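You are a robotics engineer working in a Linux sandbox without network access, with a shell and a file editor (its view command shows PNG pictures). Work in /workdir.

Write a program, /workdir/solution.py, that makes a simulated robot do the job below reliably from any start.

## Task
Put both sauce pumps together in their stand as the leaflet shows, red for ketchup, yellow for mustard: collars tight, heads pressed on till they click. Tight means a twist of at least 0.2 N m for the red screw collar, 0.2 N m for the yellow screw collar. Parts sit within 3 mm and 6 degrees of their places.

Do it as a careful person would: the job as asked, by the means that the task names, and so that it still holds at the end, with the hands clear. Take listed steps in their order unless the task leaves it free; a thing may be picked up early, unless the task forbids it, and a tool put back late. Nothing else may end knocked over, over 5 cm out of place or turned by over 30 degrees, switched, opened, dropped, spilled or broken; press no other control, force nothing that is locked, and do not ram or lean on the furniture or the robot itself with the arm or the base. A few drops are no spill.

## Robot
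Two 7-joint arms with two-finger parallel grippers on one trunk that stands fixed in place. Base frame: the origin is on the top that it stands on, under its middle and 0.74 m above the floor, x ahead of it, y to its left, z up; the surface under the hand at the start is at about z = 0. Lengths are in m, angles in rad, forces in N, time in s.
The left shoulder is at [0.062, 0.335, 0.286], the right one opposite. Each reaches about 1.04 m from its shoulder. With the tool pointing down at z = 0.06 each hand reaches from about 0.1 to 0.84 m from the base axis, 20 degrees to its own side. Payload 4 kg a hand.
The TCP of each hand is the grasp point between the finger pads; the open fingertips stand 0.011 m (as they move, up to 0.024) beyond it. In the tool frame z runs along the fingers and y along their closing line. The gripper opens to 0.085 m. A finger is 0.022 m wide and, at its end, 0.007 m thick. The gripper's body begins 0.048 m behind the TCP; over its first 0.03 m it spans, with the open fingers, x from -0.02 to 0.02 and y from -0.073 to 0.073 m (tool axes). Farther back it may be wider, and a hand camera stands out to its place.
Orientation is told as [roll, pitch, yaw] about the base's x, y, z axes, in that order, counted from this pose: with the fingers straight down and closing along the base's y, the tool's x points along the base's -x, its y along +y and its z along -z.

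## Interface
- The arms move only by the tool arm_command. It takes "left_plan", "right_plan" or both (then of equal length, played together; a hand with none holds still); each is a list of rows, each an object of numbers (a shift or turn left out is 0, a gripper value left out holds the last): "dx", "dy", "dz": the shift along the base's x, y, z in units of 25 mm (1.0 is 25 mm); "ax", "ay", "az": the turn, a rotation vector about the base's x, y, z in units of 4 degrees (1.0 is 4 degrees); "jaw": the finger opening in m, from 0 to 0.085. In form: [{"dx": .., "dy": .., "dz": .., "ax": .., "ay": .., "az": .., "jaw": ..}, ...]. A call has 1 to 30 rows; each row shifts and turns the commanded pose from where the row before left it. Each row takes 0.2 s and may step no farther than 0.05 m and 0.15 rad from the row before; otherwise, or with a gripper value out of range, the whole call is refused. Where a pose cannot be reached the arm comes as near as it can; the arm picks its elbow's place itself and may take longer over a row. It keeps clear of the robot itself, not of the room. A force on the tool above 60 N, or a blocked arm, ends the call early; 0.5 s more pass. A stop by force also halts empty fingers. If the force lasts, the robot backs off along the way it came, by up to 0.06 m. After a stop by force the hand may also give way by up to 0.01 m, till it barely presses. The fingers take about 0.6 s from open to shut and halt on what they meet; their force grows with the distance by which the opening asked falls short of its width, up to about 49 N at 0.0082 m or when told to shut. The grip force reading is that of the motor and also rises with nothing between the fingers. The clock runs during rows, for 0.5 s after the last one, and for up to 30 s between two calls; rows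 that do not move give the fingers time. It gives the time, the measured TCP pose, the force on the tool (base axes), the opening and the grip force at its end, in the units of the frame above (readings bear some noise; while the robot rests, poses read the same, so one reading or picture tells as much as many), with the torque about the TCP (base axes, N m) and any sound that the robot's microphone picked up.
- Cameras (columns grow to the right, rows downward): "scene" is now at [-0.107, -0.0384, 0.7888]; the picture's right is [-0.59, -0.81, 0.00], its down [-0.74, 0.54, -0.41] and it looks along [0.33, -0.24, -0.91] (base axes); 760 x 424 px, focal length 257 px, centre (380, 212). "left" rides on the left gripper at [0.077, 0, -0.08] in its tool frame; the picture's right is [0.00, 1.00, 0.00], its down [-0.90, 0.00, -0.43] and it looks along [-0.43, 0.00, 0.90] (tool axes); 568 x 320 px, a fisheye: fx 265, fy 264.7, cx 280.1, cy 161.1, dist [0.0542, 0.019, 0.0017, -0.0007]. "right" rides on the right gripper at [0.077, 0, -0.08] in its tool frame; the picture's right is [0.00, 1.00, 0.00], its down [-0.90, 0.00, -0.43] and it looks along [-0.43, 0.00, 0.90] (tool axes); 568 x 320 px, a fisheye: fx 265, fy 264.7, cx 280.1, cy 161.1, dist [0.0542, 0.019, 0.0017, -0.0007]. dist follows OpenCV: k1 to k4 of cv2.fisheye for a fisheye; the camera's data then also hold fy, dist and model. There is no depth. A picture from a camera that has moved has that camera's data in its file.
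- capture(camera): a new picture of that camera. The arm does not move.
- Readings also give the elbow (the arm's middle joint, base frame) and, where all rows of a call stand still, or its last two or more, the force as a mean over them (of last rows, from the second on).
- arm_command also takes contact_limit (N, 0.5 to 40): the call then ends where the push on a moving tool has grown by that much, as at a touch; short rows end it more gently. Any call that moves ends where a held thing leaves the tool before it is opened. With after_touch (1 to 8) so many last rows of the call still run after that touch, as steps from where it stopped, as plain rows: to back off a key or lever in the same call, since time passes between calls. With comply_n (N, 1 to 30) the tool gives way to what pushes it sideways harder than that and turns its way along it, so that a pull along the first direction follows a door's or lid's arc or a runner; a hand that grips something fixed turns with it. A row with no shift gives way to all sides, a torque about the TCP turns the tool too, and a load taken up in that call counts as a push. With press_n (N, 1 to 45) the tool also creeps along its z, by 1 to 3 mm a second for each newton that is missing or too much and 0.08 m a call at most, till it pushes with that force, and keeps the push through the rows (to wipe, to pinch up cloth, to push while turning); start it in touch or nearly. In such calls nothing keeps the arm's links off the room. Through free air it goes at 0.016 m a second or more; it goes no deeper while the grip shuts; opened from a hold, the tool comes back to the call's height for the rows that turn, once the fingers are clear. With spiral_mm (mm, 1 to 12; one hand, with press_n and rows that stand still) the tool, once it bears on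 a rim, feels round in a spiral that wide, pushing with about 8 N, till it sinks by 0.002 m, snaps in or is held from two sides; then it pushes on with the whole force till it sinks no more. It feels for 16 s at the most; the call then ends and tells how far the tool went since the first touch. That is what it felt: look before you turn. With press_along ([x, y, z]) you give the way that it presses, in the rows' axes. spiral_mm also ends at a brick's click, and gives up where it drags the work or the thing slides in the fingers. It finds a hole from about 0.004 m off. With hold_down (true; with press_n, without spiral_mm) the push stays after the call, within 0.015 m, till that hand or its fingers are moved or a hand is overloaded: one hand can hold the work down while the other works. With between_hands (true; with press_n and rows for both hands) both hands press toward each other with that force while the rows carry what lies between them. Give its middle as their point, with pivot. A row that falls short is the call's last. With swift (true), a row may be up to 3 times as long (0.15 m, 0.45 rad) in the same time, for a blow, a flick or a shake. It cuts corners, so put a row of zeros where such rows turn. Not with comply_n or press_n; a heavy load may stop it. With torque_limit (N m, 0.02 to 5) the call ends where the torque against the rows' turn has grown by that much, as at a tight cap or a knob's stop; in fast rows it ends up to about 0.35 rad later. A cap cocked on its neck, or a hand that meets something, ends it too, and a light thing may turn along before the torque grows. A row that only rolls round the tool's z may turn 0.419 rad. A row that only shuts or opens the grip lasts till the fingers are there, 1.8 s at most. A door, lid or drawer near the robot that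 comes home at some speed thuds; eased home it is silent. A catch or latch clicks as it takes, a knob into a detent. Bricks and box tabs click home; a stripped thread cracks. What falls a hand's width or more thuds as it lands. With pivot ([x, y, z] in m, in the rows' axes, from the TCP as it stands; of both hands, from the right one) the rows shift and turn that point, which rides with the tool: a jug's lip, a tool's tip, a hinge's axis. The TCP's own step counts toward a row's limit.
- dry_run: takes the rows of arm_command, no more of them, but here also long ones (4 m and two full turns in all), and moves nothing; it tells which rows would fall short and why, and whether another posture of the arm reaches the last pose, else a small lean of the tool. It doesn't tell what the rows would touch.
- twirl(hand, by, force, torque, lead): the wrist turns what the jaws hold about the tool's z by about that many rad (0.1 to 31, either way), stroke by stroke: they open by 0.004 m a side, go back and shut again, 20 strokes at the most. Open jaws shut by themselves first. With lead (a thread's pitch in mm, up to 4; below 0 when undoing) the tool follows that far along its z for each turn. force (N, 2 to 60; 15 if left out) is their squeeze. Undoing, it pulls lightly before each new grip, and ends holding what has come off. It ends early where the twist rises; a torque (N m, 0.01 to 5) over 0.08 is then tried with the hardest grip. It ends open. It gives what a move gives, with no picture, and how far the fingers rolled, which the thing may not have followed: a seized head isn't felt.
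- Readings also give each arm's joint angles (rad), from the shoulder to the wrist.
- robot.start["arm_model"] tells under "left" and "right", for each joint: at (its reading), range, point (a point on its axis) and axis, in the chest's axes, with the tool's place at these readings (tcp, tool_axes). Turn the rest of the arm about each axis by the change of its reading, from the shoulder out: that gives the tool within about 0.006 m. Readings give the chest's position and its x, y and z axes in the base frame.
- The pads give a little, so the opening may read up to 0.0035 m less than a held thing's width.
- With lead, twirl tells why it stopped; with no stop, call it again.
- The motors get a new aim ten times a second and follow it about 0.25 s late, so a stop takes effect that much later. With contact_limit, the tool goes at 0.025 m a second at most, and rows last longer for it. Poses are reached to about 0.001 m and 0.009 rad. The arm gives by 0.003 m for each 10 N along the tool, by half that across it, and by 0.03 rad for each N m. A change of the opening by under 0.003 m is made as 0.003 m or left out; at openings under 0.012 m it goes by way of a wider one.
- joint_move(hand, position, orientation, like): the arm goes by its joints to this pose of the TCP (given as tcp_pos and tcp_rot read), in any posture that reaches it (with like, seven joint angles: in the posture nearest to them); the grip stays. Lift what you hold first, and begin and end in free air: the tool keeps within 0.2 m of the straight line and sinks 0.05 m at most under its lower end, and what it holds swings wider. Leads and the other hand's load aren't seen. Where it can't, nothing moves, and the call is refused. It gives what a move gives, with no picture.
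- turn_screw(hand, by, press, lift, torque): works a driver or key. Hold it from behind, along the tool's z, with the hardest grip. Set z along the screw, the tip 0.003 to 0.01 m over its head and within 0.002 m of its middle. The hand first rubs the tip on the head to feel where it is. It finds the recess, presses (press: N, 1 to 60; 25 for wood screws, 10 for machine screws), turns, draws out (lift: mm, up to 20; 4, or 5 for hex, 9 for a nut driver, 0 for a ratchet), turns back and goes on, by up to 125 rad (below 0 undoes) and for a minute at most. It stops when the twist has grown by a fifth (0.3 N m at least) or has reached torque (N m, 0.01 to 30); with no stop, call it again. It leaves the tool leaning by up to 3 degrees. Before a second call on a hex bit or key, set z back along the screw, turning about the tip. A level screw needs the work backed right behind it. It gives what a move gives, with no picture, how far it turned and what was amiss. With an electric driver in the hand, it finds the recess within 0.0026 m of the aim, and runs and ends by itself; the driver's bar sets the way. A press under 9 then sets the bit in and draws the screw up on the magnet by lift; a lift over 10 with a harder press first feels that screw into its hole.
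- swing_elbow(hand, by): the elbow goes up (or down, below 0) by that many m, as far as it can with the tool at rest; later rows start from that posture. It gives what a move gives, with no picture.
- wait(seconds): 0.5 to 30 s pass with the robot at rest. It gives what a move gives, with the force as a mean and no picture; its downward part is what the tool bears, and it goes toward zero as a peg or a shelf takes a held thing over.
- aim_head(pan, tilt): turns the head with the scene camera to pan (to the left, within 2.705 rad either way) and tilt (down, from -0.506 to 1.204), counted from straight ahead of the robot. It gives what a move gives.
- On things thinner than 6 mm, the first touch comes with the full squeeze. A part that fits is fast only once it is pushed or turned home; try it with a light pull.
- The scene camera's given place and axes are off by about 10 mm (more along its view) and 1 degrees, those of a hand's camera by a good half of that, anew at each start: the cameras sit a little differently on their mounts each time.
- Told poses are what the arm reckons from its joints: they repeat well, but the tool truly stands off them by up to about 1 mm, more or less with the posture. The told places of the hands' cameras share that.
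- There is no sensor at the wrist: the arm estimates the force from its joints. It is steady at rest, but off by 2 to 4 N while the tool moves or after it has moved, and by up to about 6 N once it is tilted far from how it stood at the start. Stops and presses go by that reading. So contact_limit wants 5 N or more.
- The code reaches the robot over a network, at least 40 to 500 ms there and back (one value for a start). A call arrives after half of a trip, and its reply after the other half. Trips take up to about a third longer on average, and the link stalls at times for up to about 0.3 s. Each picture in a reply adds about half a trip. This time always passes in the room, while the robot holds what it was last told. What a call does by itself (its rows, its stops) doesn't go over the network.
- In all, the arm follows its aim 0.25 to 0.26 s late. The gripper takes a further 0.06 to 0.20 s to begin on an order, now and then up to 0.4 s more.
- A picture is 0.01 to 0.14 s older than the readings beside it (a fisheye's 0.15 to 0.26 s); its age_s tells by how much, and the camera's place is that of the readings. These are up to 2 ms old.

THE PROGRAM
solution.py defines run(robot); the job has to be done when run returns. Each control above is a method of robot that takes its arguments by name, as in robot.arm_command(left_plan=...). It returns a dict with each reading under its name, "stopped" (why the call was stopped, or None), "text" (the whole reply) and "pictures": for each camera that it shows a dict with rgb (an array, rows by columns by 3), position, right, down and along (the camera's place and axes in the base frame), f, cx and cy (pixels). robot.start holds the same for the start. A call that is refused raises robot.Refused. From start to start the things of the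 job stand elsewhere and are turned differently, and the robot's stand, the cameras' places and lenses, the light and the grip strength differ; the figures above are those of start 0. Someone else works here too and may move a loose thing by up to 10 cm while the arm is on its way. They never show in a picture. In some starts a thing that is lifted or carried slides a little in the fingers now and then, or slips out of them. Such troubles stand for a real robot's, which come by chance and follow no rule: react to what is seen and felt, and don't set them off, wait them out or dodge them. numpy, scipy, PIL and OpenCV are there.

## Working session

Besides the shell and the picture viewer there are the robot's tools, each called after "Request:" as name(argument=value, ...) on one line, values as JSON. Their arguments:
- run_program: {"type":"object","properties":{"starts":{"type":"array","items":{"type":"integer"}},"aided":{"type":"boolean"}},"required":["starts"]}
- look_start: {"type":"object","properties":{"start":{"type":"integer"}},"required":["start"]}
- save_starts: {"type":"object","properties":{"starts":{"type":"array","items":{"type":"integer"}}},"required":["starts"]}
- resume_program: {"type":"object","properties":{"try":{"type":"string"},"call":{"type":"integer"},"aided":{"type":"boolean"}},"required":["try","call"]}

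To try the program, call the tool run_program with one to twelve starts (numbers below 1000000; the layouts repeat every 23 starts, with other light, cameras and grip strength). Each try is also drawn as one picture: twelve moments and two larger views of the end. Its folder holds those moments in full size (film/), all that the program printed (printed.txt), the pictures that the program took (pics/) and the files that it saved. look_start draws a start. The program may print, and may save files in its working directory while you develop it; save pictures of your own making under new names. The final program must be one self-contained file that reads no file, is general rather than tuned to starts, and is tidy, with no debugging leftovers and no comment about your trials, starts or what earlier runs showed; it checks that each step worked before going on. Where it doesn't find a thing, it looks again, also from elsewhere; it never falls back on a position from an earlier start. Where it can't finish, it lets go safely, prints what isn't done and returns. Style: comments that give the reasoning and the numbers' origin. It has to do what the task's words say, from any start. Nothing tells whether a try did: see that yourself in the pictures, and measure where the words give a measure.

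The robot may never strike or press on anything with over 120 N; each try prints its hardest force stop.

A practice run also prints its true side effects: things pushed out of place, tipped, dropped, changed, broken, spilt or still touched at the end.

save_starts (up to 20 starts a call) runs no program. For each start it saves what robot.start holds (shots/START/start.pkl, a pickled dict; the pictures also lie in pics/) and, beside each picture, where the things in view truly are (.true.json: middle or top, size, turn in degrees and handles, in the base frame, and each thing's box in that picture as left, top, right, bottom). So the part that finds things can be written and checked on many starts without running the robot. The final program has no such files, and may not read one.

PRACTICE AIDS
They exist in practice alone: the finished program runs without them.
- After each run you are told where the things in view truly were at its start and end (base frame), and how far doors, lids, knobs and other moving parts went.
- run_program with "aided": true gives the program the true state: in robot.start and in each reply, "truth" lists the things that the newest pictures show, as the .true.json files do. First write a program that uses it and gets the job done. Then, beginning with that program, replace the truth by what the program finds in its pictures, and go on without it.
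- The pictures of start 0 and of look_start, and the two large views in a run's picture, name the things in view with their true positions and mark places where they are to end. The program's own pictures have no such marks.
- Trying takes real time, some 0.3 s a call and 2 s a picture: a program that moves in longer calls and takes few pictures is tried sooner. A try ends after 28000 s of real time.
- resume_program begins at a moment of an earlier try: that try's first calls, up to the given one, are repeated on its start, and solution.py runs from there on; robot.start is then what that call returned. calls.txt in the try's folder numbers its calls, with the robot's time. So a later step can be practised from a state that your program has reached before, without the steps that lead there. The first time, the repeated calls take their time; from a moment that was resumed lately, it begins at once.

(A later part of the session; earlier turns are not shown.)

```bash
cd /workdir && cat src/50_fit.py src/55_find.py
```

```text
# ---------------------------------------------------------------- fitting shapes to the edges in pictures

CHROMA = {"red": np.array([1.0, -1.0, 0.0]), "yellow": np.array([0.3, 0.7, -1.0]), "blue": np.array([-3.0, 1.0, 2.0])}


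def has_colour(rgb, colour):
    """Ratios of the channels, which hold in light and in shade."""
    r, g, b = np.moveaxis(np.asarray(rgb, np.float32) + 4, -1, 0)
    if colour == "red":
        return (r > 1.35 * g) & (g < 1.35 * b) & (r > g + 14)
    if colour == "yellow":
        return (g > 1.27 * b) & (r > 0.95 * g) & (r < 1.5 * g) & (g > b + 14)
    if colour == "blue":
        return (b > 1.08 * r) & (g > 1.05 * r) & (b < 1.15 * g)  # the board is a pale blue
    return ~(has_colour(rgb, "red") | has_colour(rgb, "yellow"))


def visible_edges(thing, view, others):
    """A thing's edge points that the view shows: points, pixels, outward picture normals, and two flags.

    `lit`: an end face lies inside the edge. `inner`: 2 where the thing itself lies outside it, too; 1 where another
    of its colour may.
    """
    eye, size = view.pose.p, view.pixel_size(thing.middle)
    step = MM * round(min(max(2.5 * size, thing.kind.radius / 25), 0.012) / MM + 0.5)
    found = [solid.edges(thing.pose.local(eye), step) for solid in thing.kind.solids]
    points, tangents, normals, lit = map(np.concatenate, zip(*found))
    points, tangents, normals = thing.pose(points), tangents @ thing.pose.R.T, normals @ thing.pose.R.T
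    pixels = view.project(points)
    keep = np.flatnonzero(view.shows(pixels))
    if len(keep):
        sight = unit(thing.middle - eye)
        for other in [thing, *others]:
            offset = other.middle - eye
            if np.linalg.norm(np.cross(offset, sight)) < other.kind.radius + 1.5 * thing.kind.radius:
                keep = keep[other.crossed(points[keep], eye) < 0.0004]
    points, pixels = points[keep], pixels[keep]
    across = unit(view.project(points + 1e-4 * tangents[keep]) - pixels)[:, ::-1] * [-1, 1]
    across *= np.sign(((view.project(points + 1e-3 * normals[keep]) - pixels) * across).sum(1) + 1e-9)[:, None]
    beyond = eye + 2 * view.rays(pixels + 1.5 * across)
    inner = 2 * (thing.crossed(beyond, eye) > 0)
    for other in others:
        if other.colour == thing.colour in SAUCES and np.linalg.norm(other.middle - thing.middle) < 0.12:
            inner = np.maximum(inner, other.crossed(beyond, eye) > 0)
    return points, pixels, across, lit[keep], inner


def find_edges(view, colour, pixels, across, lit, inner, reach):
    """Search up to `reach` pixels along each normal. Returns the offset of the edge and its clarity, 0 to 1."""
    offsets = np.arange(-reach - 2.5, reach + 2.6, 0.5)
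    along = across[:, ::-1] * [-1, 1]
    line = pixels[:, None] + offsets[:, None] * across[:, None]
    image = view.glitter if colour == "wire" else view.smooth
    left, right = sample(image, line + along[:, None]), sample(image, line - along[:, None])
    profile = (left + right) / 2
    fall = profile[:, 2:-4] - profile[:, 4:-2]  # inside less outside, a pixel apart
    strength = np.linalg.norm(fall, axis=2) / np.sqrt(3)
    allowed = has_colour(profile[:, :-6], colour)
    if colour in CHROMA:
        # A coloured outline is where the colour ends; shadows beside it have none.
        strength = np.where(inner[:, None], strength, (fall @ CHROMA[colour]).clip(0) + 0.25 * strength)
        allowed &= has_colour(profile[:, 6:], colour) | (inner < 2)[:, None]
    else:
        # The light comes from above, so the top of a thin wall is brighter than what lies beside it.
        allowed &= (fall.sum(2) > 0) | ~(lit | (colour == "wire"))[:, None]
    before, middle, after = strength[:, :-2], strength[:, 1:-1], strength[:, 2:]
    offsets = offsets[4:-4]
    merit = np.sqrt(middle) * np.exp(-(1.3 * offsets / reach) ** 2)
    merit *= (middle > before) & (middle >= after) & allowed[:, 1:-1]
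    best = np.arange(len(pixels)), merit.argmax(1)
    before, middle, after = before[best], middle[best], after[best]
    sideways = np.linalg.norm((left - right)[:, 4:-4][best], axis=1) / np.sqrt(12)
    clarity = ((middle - 2.5) / 5).clip(0, 1) * (1.5 - 2 * sideways / (middle + 1e-6)).clip(0, 1) * (merit[best] > 0)
    return offsets[best[1]] + (0.25 * (before - after) / (before - 2 * middle + after - 1e-6)).clip(-0.3, 0.3), clarity


def match(thing, view, others, reach):
    """Edge points, how their picture offsets change as they shift, the offsets found, and their clarity."""
    found = [(np.zeros((0, 3)), np.zeros((0, 3)), np.zeros(0), np.zeros(0))]
    for piece in filter(view.faces, [thing, *thing.marks]):
        points, pixels, across, lit, inner = visible_edges(piece, view, others if piece is thing else [thing, *others])
        if len(points):
            moves = view.project(points[:, None] + 1e-5 * np.eye(3)) - pixels[:, None]
            found.append((points, (moves * across[:, None]).sum(2) / 1e-5,
                          *find_edges(view, piece.colour, pixels, across, lit, inner, reach)))
    return map(np.concatenate, zip(*found))


def support(thing, views, others=()):
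    """The share of a thing's visible edges that the pictures bear out, and the number of those edge points."""
    found = total = 0.0
    for view in views:
        _, _, offsets, clarity = match(thing, view, others, 2)
        slack = 0.8 + 0.0007 / view.pixel_size(thing.middle)  # the models are good to about 0.7 mm
        found, total = found + (clarity * np.exp(-(offsets / slack) ** 4)).sum(), total + len(offsets)
    return found / (total + 1), total


def spread(xy=0.0, z=0.0, tilt=0.0, yaw=0.0):
    """How far a pose may be off, in mm and degrees, as shifts and turns."""
    return np.array([xy * MM, xy * MM, z * MM, tilt * DEG, tilt * DEG, yaw * DEG]) + 1e-7


VIEW_SPREAD = spread(0.3, 0.3, 0.06, 0.06)  # a told pose is off by up to 1 mm, by posture


def fit(groups, views, others=(), reaches=(4, 2.5, 1.5, 1.5), mounts=None):
    """Gauss-Newton on edge offsets. Moves each group of things, given as (things, spread[, frame]), as one body.

    With `mounts` (camera: spread) the cameras' mounts are fitted as well.
    """
    mounts = mounts or {}
    spreads = np.concatenate([group[1] for group in groups] + [VIEW_SPREAD] * len(views) + list(mounts.values()))
    blocks = np.arange(len(spreads)).reshape(-1, 6)
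    moved = np.zeros(len(spreads))
    everything = [thing for group in groups for thing in group[0]] + list(others)
    for reach in reaches:
        normal, right = np.diag(spreads ** -2.0), -moved * spreads ** -2.0
        frames = [group[2] if len(group) > 2 else Pose(group[0][0].middle) for group in groups]
        for (g, group), (v, view) in itertools.product(enumerate(groups), enumerate(views)):
            for thing in group[0]:
                rest = [other for other in everything if other is not thing]
                points, gradient, offsets, clarity = match(thing, view, rest, reach)
                if not len(points):
                    continue
                by_thing, by_camera = (np.hstack([gradient @ f.R, np.cross(points - f.p, gradient) @ f.R])
                                       for f in (frames[g], view.pose))
                columns, parts = [g, len(groups) + v], [by_thing, -by_camera]
                if view.camera in mounts:
                    columns.append(len(groups) + len(views) + list(mounts).index(view.camera))
                    parts.append(-by_camera)
                jacobian, index = np.hstack(parts), blocks[columns].ravel()
                jitter = moved[blocks[len(groups) + v]]
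                weight = clarity / (1 + ((offsets + by_camera @ jitter) / (0.3 * reach)) ** 2)
                weight *= (thing.colour != "wire") * 1.5 + 0.5  # an edge is good to 0.7 px, a coil's to twice that
                normal[np.ix_(index, index)] += jacobian.T @ (weight[:, None] * jacobian)
                right[index] += jacobian.T @ (weight * (offsets + by_camera @ jitter))
        step = spreads * np.linalg.solve(normal * np.outer(spreads, spreads), right * spreads)
        moved += step
        for group, frame, block in zip(groups, frames, step[blocks]):
            for thing in group[0]:
                thing.pose = thing.pose.turned(frame.R @ block[3:], frame.p).shifted(frame.R @ block[:3])
        for camera, block in zip(mounts, step[blocks[len(groups) + len(views):]]):
            camera.mount = camera.mount @ Pose(block[:3], turn(block[3:]))
            for view in views:
                view.pose = view.told @ view.camera.mount


# ---------------------------------------------------------------- finding things

GRID = 0.0025  # about one and a half pixels of a survey picture
TILE = 4  # the lens is worked out once for so many cells each way


def unexplained(view, known):
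    """1 where a picture shows neither the robot nor the edges and colours of things already known."""
    mask = cv2.erode(view.free, np.ones((5, 5)), borderValue=0)
    for thing in filter(view.faces, known):
        for piece in [thing, *thing.marks]:
            for pixel in visible_edges(piece, view, ())[1].round().astype(int).tolist():
                cv2.circle(mask, pixel, 3, 0, -1)
            if piece.colour in SAUCES or piece.kind in (LEAFLET, MAST.kind):
                for solid in piece.kind.solids:
                    points = piece.pose(solid.skin(0.02))
                    pixels = view.project(points[view.pose.local(points)[:, 2] > 0]).astype(np.int32)
                    if len(pixels):
                        cv2.fillConvexPoly(mask, cv2.convexHull(pixels), 0)
    return mask


def balance(camera, views):
    """Find the colour cast. The steel counter is grey; the floor and the paper are warmer, the boards few."""
    points = np.mgrid[0.1:0.7:0.01, -0.4:0.4:0.01, 0:1].reshape(3, -1).T
    pixels = [(view, view.project(points)) for view in views if view.camera is camera]
    rgb = np.vstack([sample(view.smooth, at[view.shows(at)]) for view, at in pixels])
    logs = np.log(rgb[(rgb.min(1) > 60) & (rgb.max(1) < 245) & has_colour(rgb, None)])
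    logs -= logs.mean(1, keepdims=True)
    cool = np.argsort(logs[:, 2] - logs[:, 0])[int(0.55 * len(logs)):int(0.8 * len(logs))]
    camera.gains = camera.gains * np.exp(-np.median(logs[cool], axis=0))


class Chart:
    """What several views say about level planes over a patch of the counter.

    A rim shows at the same place in all views only on the plane at its own height, so clutter at other
    heights (the floor, the leaflet's drawings) fades in the mean.
    """

    def __init__(self, views, low, high, known=(), blur=0.002):
        self.views, self.low, self.blur = views, np.array(low[:2]), blur
        self.shape = tuple(TILE * np.ceil((high[:2] - self.low) / GRID / TILE).astype(int)[::-1])
        self.masks, self.layers = [unexplained(view, known) for view in views], {}

    def _sight(self, view, mask, level):
        """The part of the grid that a view sees steeply enough, its pixels, and how far each counts."""
        height = view.pose.p[2] - level * MM
        corners = (view.pose.p[:2] - self.low + 1.6 * abs(height) * np.array([[-1], [1]])) / GRID / TILE
        (x0, y0), (x1, y1) = corners.clip([[0], [1]], np.array(self.shape[::-1]) // TILE - [[1], [0]]).astype(int)
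        x1, y1 = max(x1, x0 + 1), max(y1, y0 + 1)
        cells = TILE * np.dstack(np.meshgrid(np.arange(x0, x1), np.arange(y0, y1))) + (TILE - 1) / 2
        points = np.insert(self.low + GRID * cells, 2, level * MM, axis=2)
        steep = height / np.linalg.norm(points - view.pose.p, axis=2)
        coarse = np.dstack([view.project(points), (5 * (steep - 0.55)).clip(0, 1)]).astype(np.float32)
        fine = cv2.resize(coarse, None, fx=TILE, fy=TILE)
        pixels = np.ascontiguousarray(fine[..., :2])
        weight = fine[..., 2] * cv2.remap(mask, pixels, None, cv2.INTER_LINEAR)
        return np.s_[TILE * y0:TILE * y1, TILE * x0:TILE * x1], pixels, weight

    def layer(self, what, level):
        """The share of views with a colour at each place. "edges" gives their direction, as cos and sin of twice it."""
        if (what, level) not in self.layers:
            total, seen = np.zeros((2, *self.shape), np.float32), np.full(self.shape, 0.3, np.float32)
            for view, mask in zip(self.views, self.masks):
                part, pixels, weight = self._sight(view, mask, level)
                if what == "edges":
                    grey = cv2.remap(view.grey, pixels, None, cv2.INTER_LINEAR)
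                    gx, gy = (cv2.Sobel(grey, -1, *order, scale=1 / 8) for order in ((1, 0), (0, 1)))
                    gain = weight / (gx * gx + gy * gy + 6 ** 2)  # a step of 12 grey levels counts half
                    values = gain * (gx * gx - gy * gy), gain * 2 * gx * gy
                else:
                    values = [weight * cv2.remap(view.coloured(what), pixels, None, cv2.INTER_LINEAR)]
                for plane, value in zip(total, values):
                    plane[part] += value
                seen[part] += weight
            self.layers[what, level] = [cv2.GaussianBlur(plane / seen, (0, 0), self.blur / GRID)
                                        for plane in total[:1 + (what == "edges")]]
        return self.layers[what, level]

    def score(self, probes, yaw):
        """How well a shape, given by points on its rims, fits at each place in this yaw."""
        total, R = np.zeros(self.shape, np.float32), turn(yaw * EZ)
        for colour, point, normal in probes:
            (x, y, z), (nx, ny, _) = R @ point, R @ normal
            level = 4 * round(z / 0.004)
            if colour is None:
                terms = zip(self.layer("edges", level), (0, 0), (nx * nx - ny * ny, 2 * nx * ny))
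            else:  # the colour is to be there inside the rim, and gone outside it
                side = 0.001 + 1.2 * self.blur
                terms = zip([self.layer(colour, level)[0]] * 2, (-side, side), (1, -1))
            for layer, side, weight in terms:
                i, j = round((y + side * ny) / GRID), round((x + side * nx) / GRID)
                into, out_of = (np.s_[max(-s * i, 0):self.shape[0] - max(s * i, 0),
                                      max(-s * j, 0):self.shape[1] - max(s * j, 0)] for s in (1, -1))
                cv2.scaleAdd(layer[out_of], weight / len(probes), total[into], total[into])
        return total

    def guesses(self, thing, rest, count):
        """The best places for a thing in one of its rest poses."""
        kind, probes = thing.kind, rim_probes(thing.at(rest))
        repeats = kind.symmetry if rest.tilt == 0 else 1
        yaws = np.arange(0, 2 * np.pi / repeats, 2.5 * self.blur / min(kind.radius, 0.08)) if repeats else [0.0]
        best, best_yaw = np.zeros((2, *self.shape), np.float32)
        for yaw in yaws:
            score = self.score(probes, yaw)
            best_yaw[score > best], best = yaw, np.maximum(best, score)
        peaks = (best == ndimage.maximum_filter(best, int(kind.radius / GRID))) & (best > 0.35 * best.max())
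        cells = np.argwhere(peaks)[np.argsort(-best[peaks])[:count]]
        return [thing.at(Pose.flat(*self.low + GRID * np.array([j, i]), 0, best_yaw[i, j]) @ rest) for i, j in cells]


def rim_probes(thing, most=60):
    """Level edges as seen from straight above: (colour, point, outward normal)."""
    probes, eye = [], thing.middle + 10 * EZ + [0.01, 0.003, 0]
    for piece in thing.marks if thing.kind is LEAFLET else [thing]:
        found = [solid.edges(piece.pose.local(eye), 0.004) for solid in piece.kind.solids]
        points, tangents, normals, _ = map(np.concatenate, zip(*found))
        points, tangents, normals = piece.pose(points), tangents @ piece.pose.R.T, normals @ piece.pose.R.T
        normals = unit(normals * [1, 1, 0])
        keep = (np.abs(tangents[:, 2]) < 0.9) & (piece.crossed(points + 1e-4 * normals, eye) < 0.0004)
        if piece.colour in CHROMA:  # only the outline shows in a mask of the colour
            beside = points + 0.003 * normals
            keep &= (piece.crossed(beside, beside - 0.03 * EZ) == 0) & (piece.crossed(beside, eye) == 0)
        probes += [(piece.colour, point, normal) for point, normal in zip(points[keep], normals[keep])]
    return [probes[i] for i in np.unique(np.linspace(0, len(probes) - 1, most).round().astype(int))]


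def ground(points, known):
    """The height of the plate or board under each point, or of the counter."""
    height = np.zeros(len(points))
    for thing in known:
        if thing.kind in (STAND, *BOARDS):
            plate = thing.kind.solids[0]
            height[plate.distance(thing.pose.local(points) * [1, 1, 0]) <= 0] = plate.z1
    return height


def tees(known):
    return [Pose(board.pose(spot * MM)) for board, spot in on_boards(TEE, known)]


def overlap(thing, known):
    """How deep a thing would stick in the others; below 0, the gap to the nearest."""
    near = [other for other in known
            if np.linalg.norm(other.middle - thing.middle) < other.kind.radius + thing.kind.radius]
    return -min([min(a.distance(b.skin).min(), a.distance(b.pose(b.kind.core)).min() - 0.005)
                 for other in near for a, b in ((thing, other), (other, thing))], default=0.05)


def has_room(thing, known):
    """Whether a thing can be there at all. A collar's open skirt may hang over a plate's corner."""
    plates = [other for other in known if other.kind in (STAND, *BOARDS)]
    return overlap(thing, plates) < 0.008 and overlap(thing, [other for other in known if other not in plates]) < 0.004


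def settled(thing, known):
    """The thing in its nearest rest pose, on what lies under it."""
    def lean(rest):
        if thing.kind.symmetry == 0:
            return abs(thing.pose.tilt - rest.tilt)
        return np.arccos(np.clip(np.abs(rest.R[2, :2]) @ np.abs(thing.pose.R[2, :2]) + rest.R[2, 2] * thing.pose.R[2, 2], -1, 1))

    rest, up = min(thing.kind.rests, key=lean), thing.pose.R[2]
    sideways = unit(up * [1, 1, 0]) if thing.kind.symmetry == 0 else np.sign(up) * np.abs(unit(rest.R[2] * [1, 1, 0]))
    up = np.sin(rest.tilt) * sideways + np.cos(rest.tilt) * EZ
    pose = thing.pose.turned(turn_vector(turn_onto(thing.pose.R @ up, EZ)), thing.middle)
    skin = pose(thing.kind.skin)
    for tee in tees(known) if thing.kind is BALL else ():
        if np.linalg.norm((tee.p - pose.p)[:2]) < 0.007:
            return thing.at(pose.shifted((tee.p[2] - pose.p[2]) * EZ))
    return thing.at(pose.shifted(-(skin[:, 2] - ground(skin, known)).min() * EZ))


def measure(thing, views, known, reaches=(5, 4, 3, 2, 1.5)):
    """Fit a loose thing. It is taken to rest flat, unless the pictures clearly show it leaning on something.

    Returns the thing as fitted, the share of its edges that are borne out, and their number.
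    """
    views = [view for view in views if view.faces(thing)]
    free = thing.at(thing.pose)
    fit([([free], spread(5, 2, 8, 8))], views, known, reaches)
    flat = settled(free, known)
    fit([([flat], spread(5, 0.1, 0.1, 8))], views, known, reaches[-3:])
    options = [(flat, *support(flat, views, known))]
    if free.pose.apart(flat.pose)[1] > 3 * DEG and overlap(free, known) > -0.004:
        options.append((free, *support(free, views, known)))
    return max(options, key=lambda option: option[1] + 0.02 * (option[0] is flat))


def variants(guess, known):
    """A chart tells neither the ends of a long thing apart, nor whether a tall one leans on a bay's rim."""
    guess = settled(guess, known)
    yield guess
    if guess.kind in BOARDS:
        mirrored = Thing(BOARDS[guess.kind is BOARDS[0]], guess.pose, guess.colour)
        yield mirrored
        yield mirrored.at(guess.pose.turned(np.pi * EZ))
    if guess.kind in (STAND, *BOARDS) or guess.pose.tilt > 1 and guess.kind is not SPRING:
        yield guess.at(guess.pose.turned(np.pi * EZ, guess.middle))
    elif guess.kind in (BARREL, PLUNGER) and overlap(guess, [thing for thing in known if thing.kind is STAND]) > -0.01:
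        for heading in np.arange(6) * 60 * DEG:
            yield guess.at(guess.pose.turned(turn(heading * EZ) @ EX * 18 * DEG, guess.pose(guess.kind.height * EZ)))


def identify(chart, wanted, known, count=1, likely=()):
    """Things like the wanted one that aren't known yet, the best first, as (support, thing).

    At the `likely` poses a faint sign of it is enough.
    """
    rests = wanted.kind.rests + [Pose(0.008 * EZ)] * (wanted.kind is BARREL)  # a barrel may stand on a plate
    guesses = [(guess, 0) for rest in rests for guess in chart.guesses(wanted, rest, count + 2)]
    options = []
    for guess, bonus in guesses + [(wanted.at(pose), 0.25) for pose in likely]:
        for thing in variants(guess, known):
            if overlap(thing, known) < 0.009:
                thing, share, n = measure(thing, chart.views, known)
                options.append((share * n / (n + 10) + bonus, thing))
    found = []
    for share, thing in sorted(options, key=lambda option: -option[0]):
        if has_room(thing, [*known, *(other for _, other in found)]):
            found.append((share, thing))
    return found
```

```bash
cd /workdir && cat src/00_head.py src/10_solids.py src/20_view.py src/40_arm.py
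```

```text
"""Assemble two sauce pumps in their stand."""
import contextlib
import copy
import functools
import itertools

import cv2
import numpy as np
from scipy import ndimage
from scipy.spatial import Delaunay, cKDTree
from scipy.spatial.transform import Rotation

MM = 1e-3
DEG = np.pi / 180
EX, EY, EZ = np.eye(3)
TOOL_DOWN = np.diag([-1.0, 1.0, -1.0])  # the tool's axes at roll = pitch = yaw = 0
HANDS = ("left", "right")


# ---------------------------------------------------------------- small maths

def unit(v):
    v = np.asarray(v, float)
    return v / (np.linalg.norm(v, axis=-1, keepdims=True) + 1e-12)


def turn(vector):
    return Rotation.from_rotvec(vector).as_matrix()


def turn_vector(matrix):
    return Rotation.from_matrix(matrix).as_rotvec()


def turn_onto(a, b):
    """The smallest rotation that takes direction a to direction b."""
    axis = np.cross(a, b)
    if np.linalg.norm(axis) < 1e-9:
        axis = np.cross(a, [0.6, 0.8, 0.0] if abs(a[2]) > 0.5 else EZ)
    return turn(unit(axis) * np.arccos(np.clip(unit(a) @ unit(b), -1, 1)))


def roll_pitch_yaw(R):
    """Angles about the base's x, y and z; the roll makes up for whatever yaw is taken at a right-angled pitch."""
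    yaw = np.arctan2(R[1, 0], R[0, 0])
    R = turn(-yaw * EZ) @ R
    return [float(np.arctan2(-R[1, 2], R[1, 1])), float(np.arctan2(-R[2, 0], R[0, 0])), float(yaw)]


def orthonormal(matrix):
    u, _, vt = np.linalg.svd(matrix)
    return u @ vt


class Pose:
    """A rigid placement: origin p and axes (the columns of R)."""

    def __init__(self, p=(0, 0, 0), R=None):
        self.p = np.array(p, float)
        self.R = np.eye(3) if R is None else np.array(R, float)

    @staticmethod
    def flat(x, y, z=0.0, yaw=0.0):
        return Pose((x, y, z), turn(EZ * yaw))

    def __call__(self, points):
        return np.asarray(points, float) @ self.R.T + self.p

    def __matmul__(self, other):
        return Pose(self(other.p), self.R @ other.R)

    def local(self, points):
        return (np.asarray(points, float) - self.p) @ self.R

    def inverse(self):
        return Pose(-self.p @ self.R, self.R.T)

    def shifted(self, by):
        return Pose(self.p + by, self.R)

    def turned(self, vector, about=None):
        about = self.p if about is None else about
        R = turn(vector)
        return Pose(about + R @ (self.p - about), R @ self.R)

    def towards(self, other, share):
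        R = turn(share * turn_vector(other.R @ self.R.T)) @ self.R
        return Pose(self.p + share * (other.p - self.p), R)

    def apart(self, other):
        """Distance and angle to another pose."""
        return np.linalg.norm(other.p - self.p), np.linalg.norm(turn_vector(other.R @ self.R.T))

    @property
    def axis(self):
        return self.R[:, 2]

    @property
    def tilt(self):
        return np.arccos(np.clip(self.R[2, 2], -1, 1))

    @property
    def yaw(self):
        return np.arctan2(self.R[1, 0] - self.R[0, 1], self.R[0, 0] + self.R[1, 1])


# ---------------------------------------------------------------- solids

class Solid:
    """A prism along its z with half widths a, b and corner radius r; a = b = r is a cylinder.

    `hole` is a solid cut out of it. `rims` names the outlines that show as edges in a
    picture: t(op), b(ottom), s(ides), or o for the outline of a sphere.
    """

    def __init__(self, a, b, r, z0, z1, at=None, hole=None, rims="tbs"):
        self.a, self.b, self.r, self.z0, self.z1 = a, b, r, z0, z1
        self.at, self.hole, self.rims = at or Pose(), hole, rims
        self.round = r >= max(a, b)

    def _distance(self, q):
        dx, dy = np.abs(q[..., 0]) - self.a + self.r, np.abs(q[..., 1]) - self.b + self.r
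        side = np.hypot(dx.clip(0), dy.clip(0)) + np.maximum(dx, dy).clip(None, 0) - self.r
        dz = np.maximum(self.z0 - q[..., 2], q[..., 2] - self.z1)
        return np.hypot(side.clip(0), dz.clip(0)) + np.maximum(side, dz).clip(None, 0)

    def distance(self, points):
        """Signed distance to the material; an open hole is taken to run on beyond its mouth."""
        q = self.at.local(points)
        d = self._distance(q)
        if self.hole:
            h = self.hole
            bore = Solid(h.a, h.b, h.r, h.z0 - (h.z0 <= self.z0), h.z1 + (h.z1 >= self.z1))
            inside = -bore._distance(q)
            d = np.where((d > 0) & (inside > 0), np.hypot(d, inside), np.maximum(d, inside))
        return d

    def _span(self, q, d):
        """Where the rays q + t d enter and leave the prism."""
        d = np.where(np.abs(d) < 1e-9, 1e-9, d)
        t0 = (np.array([-self.a, -self.b, self.z0]) - q) / d
        t1 = (np.array([self.a, self.b, self.z1]) - q) / d
        enter, leave = np.minimum(t0, t1).max(-1), np.maximum(t0, t1).min(-1)
        if self.round:
            dd = d[..., 0] ** 2 + d[..., 1] ** 2
            mid = -(q[..., 0] * d[..., 0] + q[..., 1] * d[..., 1]) / dd
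            half = np.sqrt((mid ** 2 - (q[..., 0] ** 2 + q[..., 1] ** 2 - self.a ** 2) / dd).clip(0))
            enter, leave = np.maximum(enter, mid - half), np.minimum(leave, mid + half)
        return enter, leave

    def crossed(self, points, eye):
        """The length of material on the way from each point to the eye."""
        q = self.at.local(points)
        d = self.at.local(eye) - q
        far = np.linalg.norm(d, axis=-1)
        d = d / far[..., None]
        enter, leave = self._span(q, d)
        enter, leave = enter.clip(0), np.minimum(leave, far)
        length = (leave - enter).clip(0) * (self.rims != "o")
        if self.hole:
            h0, h1 = self.hole._span(q, d)
            length = length - (np.minimum(leave, h1) - np.maximum(enter, h0)).clip(0)
        return length

    @functools.lru_cache(maxsize=None)
    def outline(self, step):
        """Points round the cross-section, about `step` apart, and their outward normals, both at z = 0."""
        points, normals = [], []
        a, b = self.a - self.r, self.b - self.r
        for k, (sx, sy) in enumerate(((1, 1), (-1, 1), (-1, -1), (1, -1))):
            n = max(int(1.57 * self.r / step + 0.5), 3 * self.round)
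            angle = (k + (np.arange(n) + 0.5) / max(n, 1)) * np.pi / 2
            arc = np.outer(np.cos(angle), EX) + np.outer(np.sin(angle), EY)
            points.append([sx * a, sy * b, 0] + self.r * arc)
            normals.append(arc)
            n = int(2 * (b if k % 2 else a) / step + 0.37)
            normal, half = (sx * EX, b * EY) if k % 2 else (sy * EY, a * EX)
            points.append(normal * [self.a, self.b, 0] + np.outer((2 * np.arange(n) + 1) / max(n, 1) - 1, half))
            normals.append(np.tile(normal, (n, 1)))
        return np.vstack(points), np.vstack(normals)

    def skin(self, step):
        """Points spread over the outer wall."""
        heights = np.linspace(self.z0, self.z1, int((self.z1 - self.z0) / step) + 2)
        return self.at(np.vstack([self.outline(step)[0] + z * EZ for z in heights]))

    def edges(self, eye, step, is_hole=False):
        """What shows as an edge from the eye: points, tangents, outward normals and whether an end face lies inside."""
        eye = self.at.local(eye)
        ring, normal = self.outline(step)
        around, normal = np.cross(EZ, normal), -normal if is_hole else normal
        found = [(np.zeros((0, 3)), EZ, EZ, False)]
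        if "o" in self.rims:
            middle = EZ * (self.z0 + self.z1) / 2
            face = turn_onto(EZ, unit(eye - middle)).T
            found.append((middle + ring @ face, around @ face, normal @ face, False))
        if "t" in self.rims:
            found.append((ring + self.z1 * EZ, around, normal, eye[2] > self.z1))
        if "b" in self.rims:
            found.append((ring + self.z0 * EZ, around, normal, False))
        if "s" in self.rims:
            n = int((self.z1 - self.z0) / step + 0.37)
            line = np.outer(self.z0 + (self.z1 - self.z0) * (np.arange(n) + 0.5) / max(n, 1), EZ)
            found += [(foot + line, EZ, outward, False) for foot, outward in self._side_lines(eye * [1, 1, 0])]
        found = [(p, np.broadcast_to(t, p.shape), np.broadcast_to(n, p.shape), np.full(len(p), lit))
                 for p, t, n, lit in found]
        if self.hole:
            found.append(self.hole.edges(eye, step, True))
        points, tangents, normals, lit = map(np.concatenate, zip(*found))
        return self.at(points), tangents @ self.at.R.T, normals @ self.at.R.T, lit

    def _side_lines(self, eye):
        """The upright edges: sharp corners, or where the line of sight grazes a rounded one."""
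        for sign in np.array([[1, 1, 0], [-1, 1, 0], [-1, -1, 0], [1, -1, 0]]):
            centre = sign * [self.a - self.r, self.b - self.r, 0]
            away = eye - centre
            if self.r == 0:
                yield centre, unit(sign)
            elif np.linalg.norm(away) > self.r:
                for side in (-1, 1):
                    angle = np.arctan2(away[1], away[0]) + side * np.arccos(self.r / np.linalg.norm(away))
                    normal = np.array([np.cos(angle), np.sin(angle), 0])
                    if (normal * sign)[:2].min() > 0:
                        yield centre + self.r * normal, normal


def box(w, d, z0, z1, r=0.0, x=0.0, y=0.0, **more):
    """A box of width w and depth d, all in mm."""
    return Solid(w / 2 * MM, d / 2 * MM, r * MM, z0 * MM, z1 * MM, Pose((x * MM, y * MM, 0)), **more)


def cylinder(diameter, z0, z1, **more):
    return box(diameter, diameter, z0, z1, diameter / 2, **more)


def rod(diameter, start, end):
    way = np.subtract(end, start)
    solid = cylinder(diameter, 0, np.linalg.norm(way), rims="s")
    solid.at = Pose(np.multiply(start, MM), turn_onto(EZ, unit(way)))
    return solid


# ---------------------------------------------------------------- pictures

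class Camera:
    """What is learnt about a camera: how it truly sits, relative to its told pose, and its colour cast."""

    def __init__(self, name):
        self.name, self.mount, self.gains = name, Pose(), np.ones(3, np.float32)


class View:
    """A picture with its camera, and the robot's bulk at that moment as spheres (rows of x, y, z, radius)."""

    def __init__(self, picture, camera, bulk):
        self.camera, self.rgb, self.bulk = camera, np.asarray(picture["rgb"], np.uint8), bulk
        axes = np.array([picture["right"], picture["down"], picture["along"]]).T
        self.told = Pose(picture["position"], orthonormal(axes))
        self.focal = np.array([picture["f"], picture.get("fy", picture["f"])])
        self.centre = np.array([picture["cx"], picture["cy"]])
        self.fisheye = picture["dist"] if picture.get("model") == "fisheye" else None
        self.size = np.array(self.rgb.shape[1::-1])
        self.develop()

    def develop(self):
        """Apply what is known of the camera, and mask what the robot hides."""
        self.pose = self.told @ self.camera.mount
        self.smooth = cv2.GaussianBlur(self.rgb * self.camera.gains, (0, 0), 0.6)
        self.grey, self.masks = self.smooth.mean(2), {}
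        self.free = np.ones(self.rgb.shape[:2], np.float32)
        q = self.pose.local(self.bulk[:, :3])
        far = np.linalg.norm(q, axis=1)
        ahead = (q[:, 2] > 0.2 * far) & (far > 1.3 * self.bulk[:, 3])
        radii = 1.1 * self.focal[0] * np.arcsin(self.bulk[ahead, 3] / far[ahead]) + 2  # a fisheye widens them
        for pixel, radius in zip(self.project(self.bulk[ahead, :3]).round().astype(int).tolist(), radii):
            cv2.circle(self.free, pixel, int(radius), 0, -1)

    def _stretch(self, angle):
        k, a2 = self.fisheye, angle * angle
        return 1 + a2 * (k[0] + a2 * (k[1] + a2 * (k[2] + a2 * k[3])))

    def project(self, points):
        q = self.pose.local(points)
        if self.fisheye is None:
            return q[..., :2] / q[..., 2:].clip(1e-3) * self.focal + self.centre
        off = np.hypot(q[..., 0], q[..., 1]) + 1e-12
        angle = np.arctan2(off, q[..., 2]).clip(0, 1.6)
        return q[..., :2] * (angle * self._stretch(angle) / off)[..., None] * self.focal + self.centre

    def rays(self, pixels):
        m = (np.asarray(pixels, float) - self.centre) / self.focal
        off = np.linalg.norm(m, axis=-1) + 1e-12
        angle = np.arctan(off)
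        if self.fisheye is not None:
            for _ in range(12):
                angle = off / self._stretch(angle)
        return np.concatenate([m * (np.sin(angle) / off)[..., None], np.cos(angle)[..., None]], -1) @ self.pose.R.T

    def on_level(self, pixels, z):
        """Where the rays of these pixels meet the level z."""
        d = self.rays(pixels)
        return self.pose.p + d * ((z - self.pose.p[2]) / d[..., 2].clip(None, -1e-3))[..., None]

    def glitter(self):
        """A coil of wire has no outline, but its light and dark alternate: steps and single lines drop out of this."""
        wide, narrow = (cv2.getStructuringElement(cv2.MORPH_ELLIPSE, (size, size)) for size in (7, 5))
        swing = cv2.morphologyEx(self.grey, cv2.MORPH_CLOSE, wide) - cv2.morphologyEx(self.grey, cv2.MORPH_OPEN, wide)
        swing = cv2.morphologyEx(swing, cv2.MORPH_OPEN, narrow)
        return np.dstack([cv2.GaussianBlur(100 * np.tanh(swing / 25), (0, 0), 0.8)] * 3)

    def coloured(self, colour):
        if colour not in self.masks:
            mask = self.glitter[..., 0] / 100 if colour == "wire" else has_colour(self.smooth, colour)
            self.masks[colour] = mask.astype(np.float32)
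        return self.masks[colour]

    def faces(self, thing):
        """Whether a thing may be in the picture."""
        q = self.pose.local(thing.middle)
        border = 1.3 * self.focal[0] * thing.kind.radius / np.linalg.norm(q)
        return q[2] > 0 and (np.abs(self.project(thing.middle) - self.size / 2) < self.size / 2 + border).all()

    def pixel_size(self, point):
        return np.linalg.norm(point - self.pose.p) / self.focal[0]

    def shows(self, pixels, border=3):
        inside = ((pixels >= border) & (pixels <= self.size - 1 - border)).all(-1)
        return inside & (sample(self.free, pixels) > 0.99)


def sample(image, pixels):
    """Bilinear look-up of an array of pixel positions."""
    flat = np.asarray(pixels, np.float32).reshape(-1, 2)
    n, width = len(flat), 1024  # cv2.remap takes maps with sides under 32768
    flat = np.concatenate([flat, np.zeros((-n % width or width, 2), np.float32)]).reshape(-1, width, 2)
    values = cv2.remap(image, flat, None, cv2.INTER_LINEAR, borderMode=cv2.BORDER_REPLICATE)
    return values.reshape(-1, *image.shape[2:])[:n].reshape(*np.shape(pixels)[:-1], *image.shape[2:])



# ---------------------------------------------------------------- the arm's kinematics and bulk

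OPEN = 0.085
CAMERA = Pose((0.077, 0, -0.08), orthonormal(np.transpose([[0, 1, 0], [-0.9, 0, -0.43], [-0.43, 0, 0.9]])))
UPPER_ARM_AND_FOREARM = 0.735  # shoulder to wrist, from the arm model
WRIST_TO_TCP = 0.31
LIMIT_MARGIN = 0.15  # nearer a joint limit the robot swings its elbow to escape it


def fingertip(gap):
    """How far the tips stand beyond the TCP. The fingers ride on 57.5 mm links: 11 mm open, 24 mm shut."""
    return 0.0112 + np.sqrt(0.0575 ** 2 - (gap / 2 - 0.0057) ** 2) - 0.044


@functools.lru_cache(maxsize=None)
def gripper_balls(gap_mm):
    """The gripper with its cameras as spheres: rows of x, y, z, radius in the tool frame."""
    y, tip = gap_mm / 2, fingertip(gap_mm * MM) / MM
    knuckle, driver = (y + 25, tip - 52), (52 + 0.12 * gap_mm, -70 - 0.2 * gap_mm)
    links = [((-7, 0, 7), (y + 4, tip - 4), (y + 4, tip - 35), 4),  # pad
             ((-4, 4), (y + 9, tip - 11), (y + 10, tip - 35), 5),  # its backing
             ((-6, 6), (y + 10, tip - 45), knuckle, 9),
             ((-5, 5), knuckle, driver, 10),
             ((-12, 12), (y + 11, tip - 52), (15, -82), 8)]
    balls = [(x, side * along[0], along[1], radius)
             for xs, a, b, radius in links for x in xs for side in (-1, 1)
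             for along in np.linspace(a, b, int(np.hypot(*np.subtract(a, b)) / radius / 1.3) + 2)]
    balls += [(0, side * 18, -73, 26) for side in (-1, 1)]  # palm
    balls += [(0, 0, z, 41) for z in (-105, -130, -160, -190)]
    balls += [(85, 0, -97, 30), (55, 0, -115, 25)]  # the hand camera and its bracket
    balls += [(55, y, -165, 26) for y in (-28, 0, 28)]  # the wrist's own camera housing
    return np.array(balls) * MM


def gripper(gap):
    return gripper_balls(round(min(gap, OPEN) / MM))


class Arm:
    """Kinematics from the model that the robot tells at the start. All calls take batches of postures."""

    def __init__(self, start, name):
        model = start["arm_model"][name]
        chest = Pose(start["chest position"], orthonormal(np.transpose(start["chest axes"])))
        self.zero = np.array(model["at"])
        self.low, self.high = np.transpose(model["range"]) + [[LIMIT_MARGIN], [-LIMIT_MARGIN]]
        self.points, self.axes = chest(model["point"]), unit(model["axis"]) @ chest.R.T
        self.tool = chest @ Pose(model["tcp"], orthonormal(np.transpose(model["tool_axes"])))
        self.shoulder = np.append(self.points[0, :2], self.points[1, 2])
        # Random postures, looked up by where they put the wrist and the tool, seed the solver.
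        library = np.random.default_rng(0).uniform(self.low, self.high, (120000, 7))
        p, R, joints, _ = self.forward(library)
        usable = (joints[:, 3, 2] > joints[:, [1, 5], 2].mean(1)) & (R[:, 2, 2] < 0.4) & (p[:, 2] < 0.6)
        self.library = library[usable]
        self.index = cKDTree(self._key(p[usable], R[usable]))

    @staticmethod
    def _key(p, R):
        return np.hstack([p - WRIST_TO_TCP * R[:, :, 2], 0.25 * R[:, :, 2], 0.08 * R[:, :, 0]])

    def forward(self, q):
        """The TCP's position and axes, and a point on each joint with the joint's axis."""
        q = np.atleast_2d(q) - self.zero
        R, shift = np.tile(np.eye(3), (len(q), 1, 1)), np.zeros((len(q), 3))
        points, axes = np.empty((2, len(q), 7, 3))
        for i, (point, axis) in enumerate(zip(self.points, self.axes)):
            points[:, i], axes[:, i] = R @ point + shift, R @ axis
            cross, angle = np.cross(np.eye(3), axis), q[:, i, None, None]
            R = R @ (np.eye(3) + np.sin(angle) * cross + (1 - np.cos(angle)) * (cross @ cross))
            shift = points[:, i] - R @ point
        return R @ self.tool.p + shift, R @ self.tool.R, points, axes

    def pose(self, q):
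        p, R, _, _ = self.forward(q)
        return Pose(p[0], R[0])

    def link_balls(self, q):
        """Spheres along the links from the shoulder to the gripper, as (postures, spheres, 4)."""
        _, _, joints, _ = self.forward(q)
        centres = [joints[:, a] + share * (joints[:, b] - joints[:, a])
                   for a, b, n in ((1, 3, 9), (3, 5, 7), (5, 6, 4)) for share in np.arange(n) / n]
        radii = np.repeat([0.065, 0.055, 0.05], [10, 7, 3])  # the joints' housings bulge sideways
        return np.dstack([np.stack(centres, 1), np.tile(radii, (len(joints), 1))])

    def solve(self, p, R, q, rounds, near=None):
        """Damped least squares. With `near`, the spare freedom lifts the elbow and stays near that posture."""
        for k in range(rounds + 1):
            p1, R1, points, axes = self.forward(q)
            error = np.hstack([p - p1, 0.3 * turn_vector(R @ R1.transpose(0, 2, 1))])
            if k == rounds:
                return q, np.linalg.norm(error, axis=1)
            jacobian = np.dstack([np.cross(axes, p1[:, None] - points), 0.3 * axes])
            inverse = jacobian @ np.linalg.inv(jacobian.transpose(0, 2, 1) @ jacobian + 1e-4 * np.eye(6))
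            step = (inverse @ error[..., None])[..., 0]
            if near is not None and k < rounds - 5:
                wish = 0.1 * (near - q).clip(-1, 1)
                wish[:, :3] += 4 * np.cross(axes[:, :3], points[:, 3:4] - points[:, :3])[..., 2]
                wish += 2 * ((self.low + 0.25 - q).clip(0) - (q - self.high + 0.25).clip(0))
                step += wish - (inverse @ (jacobian.transpose(0, 2, 1) @ wish[..., None]))[..., 0]
            step *= np.minimum(1, 0.4 / np.abs(step).max(1).clip(1e-9))[:, None]
            q = (q + step).clip(self.low, self.high)

    def spans(self, pose):
        """A quick test that rules out poses beyond the arm's length."""
        return np.linalg.norm(pose.p - WRIST_TO_TCP * pose.axis - self.shoulder) < UPPER_ARM_AND_FOREARM - 0.003

    def postures(self, poses, near, seeds=10):
        """For each pose its postures as (cost, joint angles), the best first."""
        if not poses:
            return []
        p, R = np.array([pose.p for pose in poses]), np.array([pose.R for pose in poses])
        q = self.library[self.index.query(self._key(p, R), seeds)[1]]
        q[:, 0] = near
        q, error = self.solve(p.repeat(seeds, 0), R.repeat(seeds, 0), q.reshape(-1, 7), 24, near)
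        _, _, joints, _ = self.forward(q)
        # The cost is about the seconds of travel, with more for a low elbow and for cramped joints.
        reach = unit(joints[:, 5] - self.shoulder)
        elbow = joints[:, 3] - self.shoulder
        sideways = 1 - unit(elbow - reach * (elbow * reach).sum(1)[:, None])[:, 2]
        cramped = (0.2 - np.minimum(q - self.low, self.high - q)).clip(0).sum(1)
        cost = 2 * np.abs(q - near).max(1) + 0.5 * np.abs(q - near).sum(1) + 6 * sideways + 20 * cramped
        cost[error > 3e-4] = np.inf
        found = []
        for costs, angles in zip(cost.reshape(-1, seeds), q.reshape(-1, seeds, 7)):
            found.append([])
            for i in np.argsort(costs)[:np.isfinite(costs).sum()]:
                if all(np.abs(angles[i] - other).max() > 0.3 for _, other in found[-1]):
                    found[-1].append((costs[i], angles[i]))
        return found

    def follow(self, q, poses):
        """The postures that straight rows through these poses lead to; None where they would fall short."""
        path = [q]
        for pose in poses:
            start = self.pose(path[-1])
            n = int(np.dot(start.apart(pose), (1 / 0.02, 1 / 0.1))) + 1
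            for between in (start.towards(pose, (k + 1) / n) for k in range(n)):
                q, error = self.solve(between.p[None], between.R[None], path[-1][None], 3)
                if error[0] > 1e-3 or np.abs(q[0] - path[-1]).max() > 0.35:
                    return None
                path.append(q[0])
```

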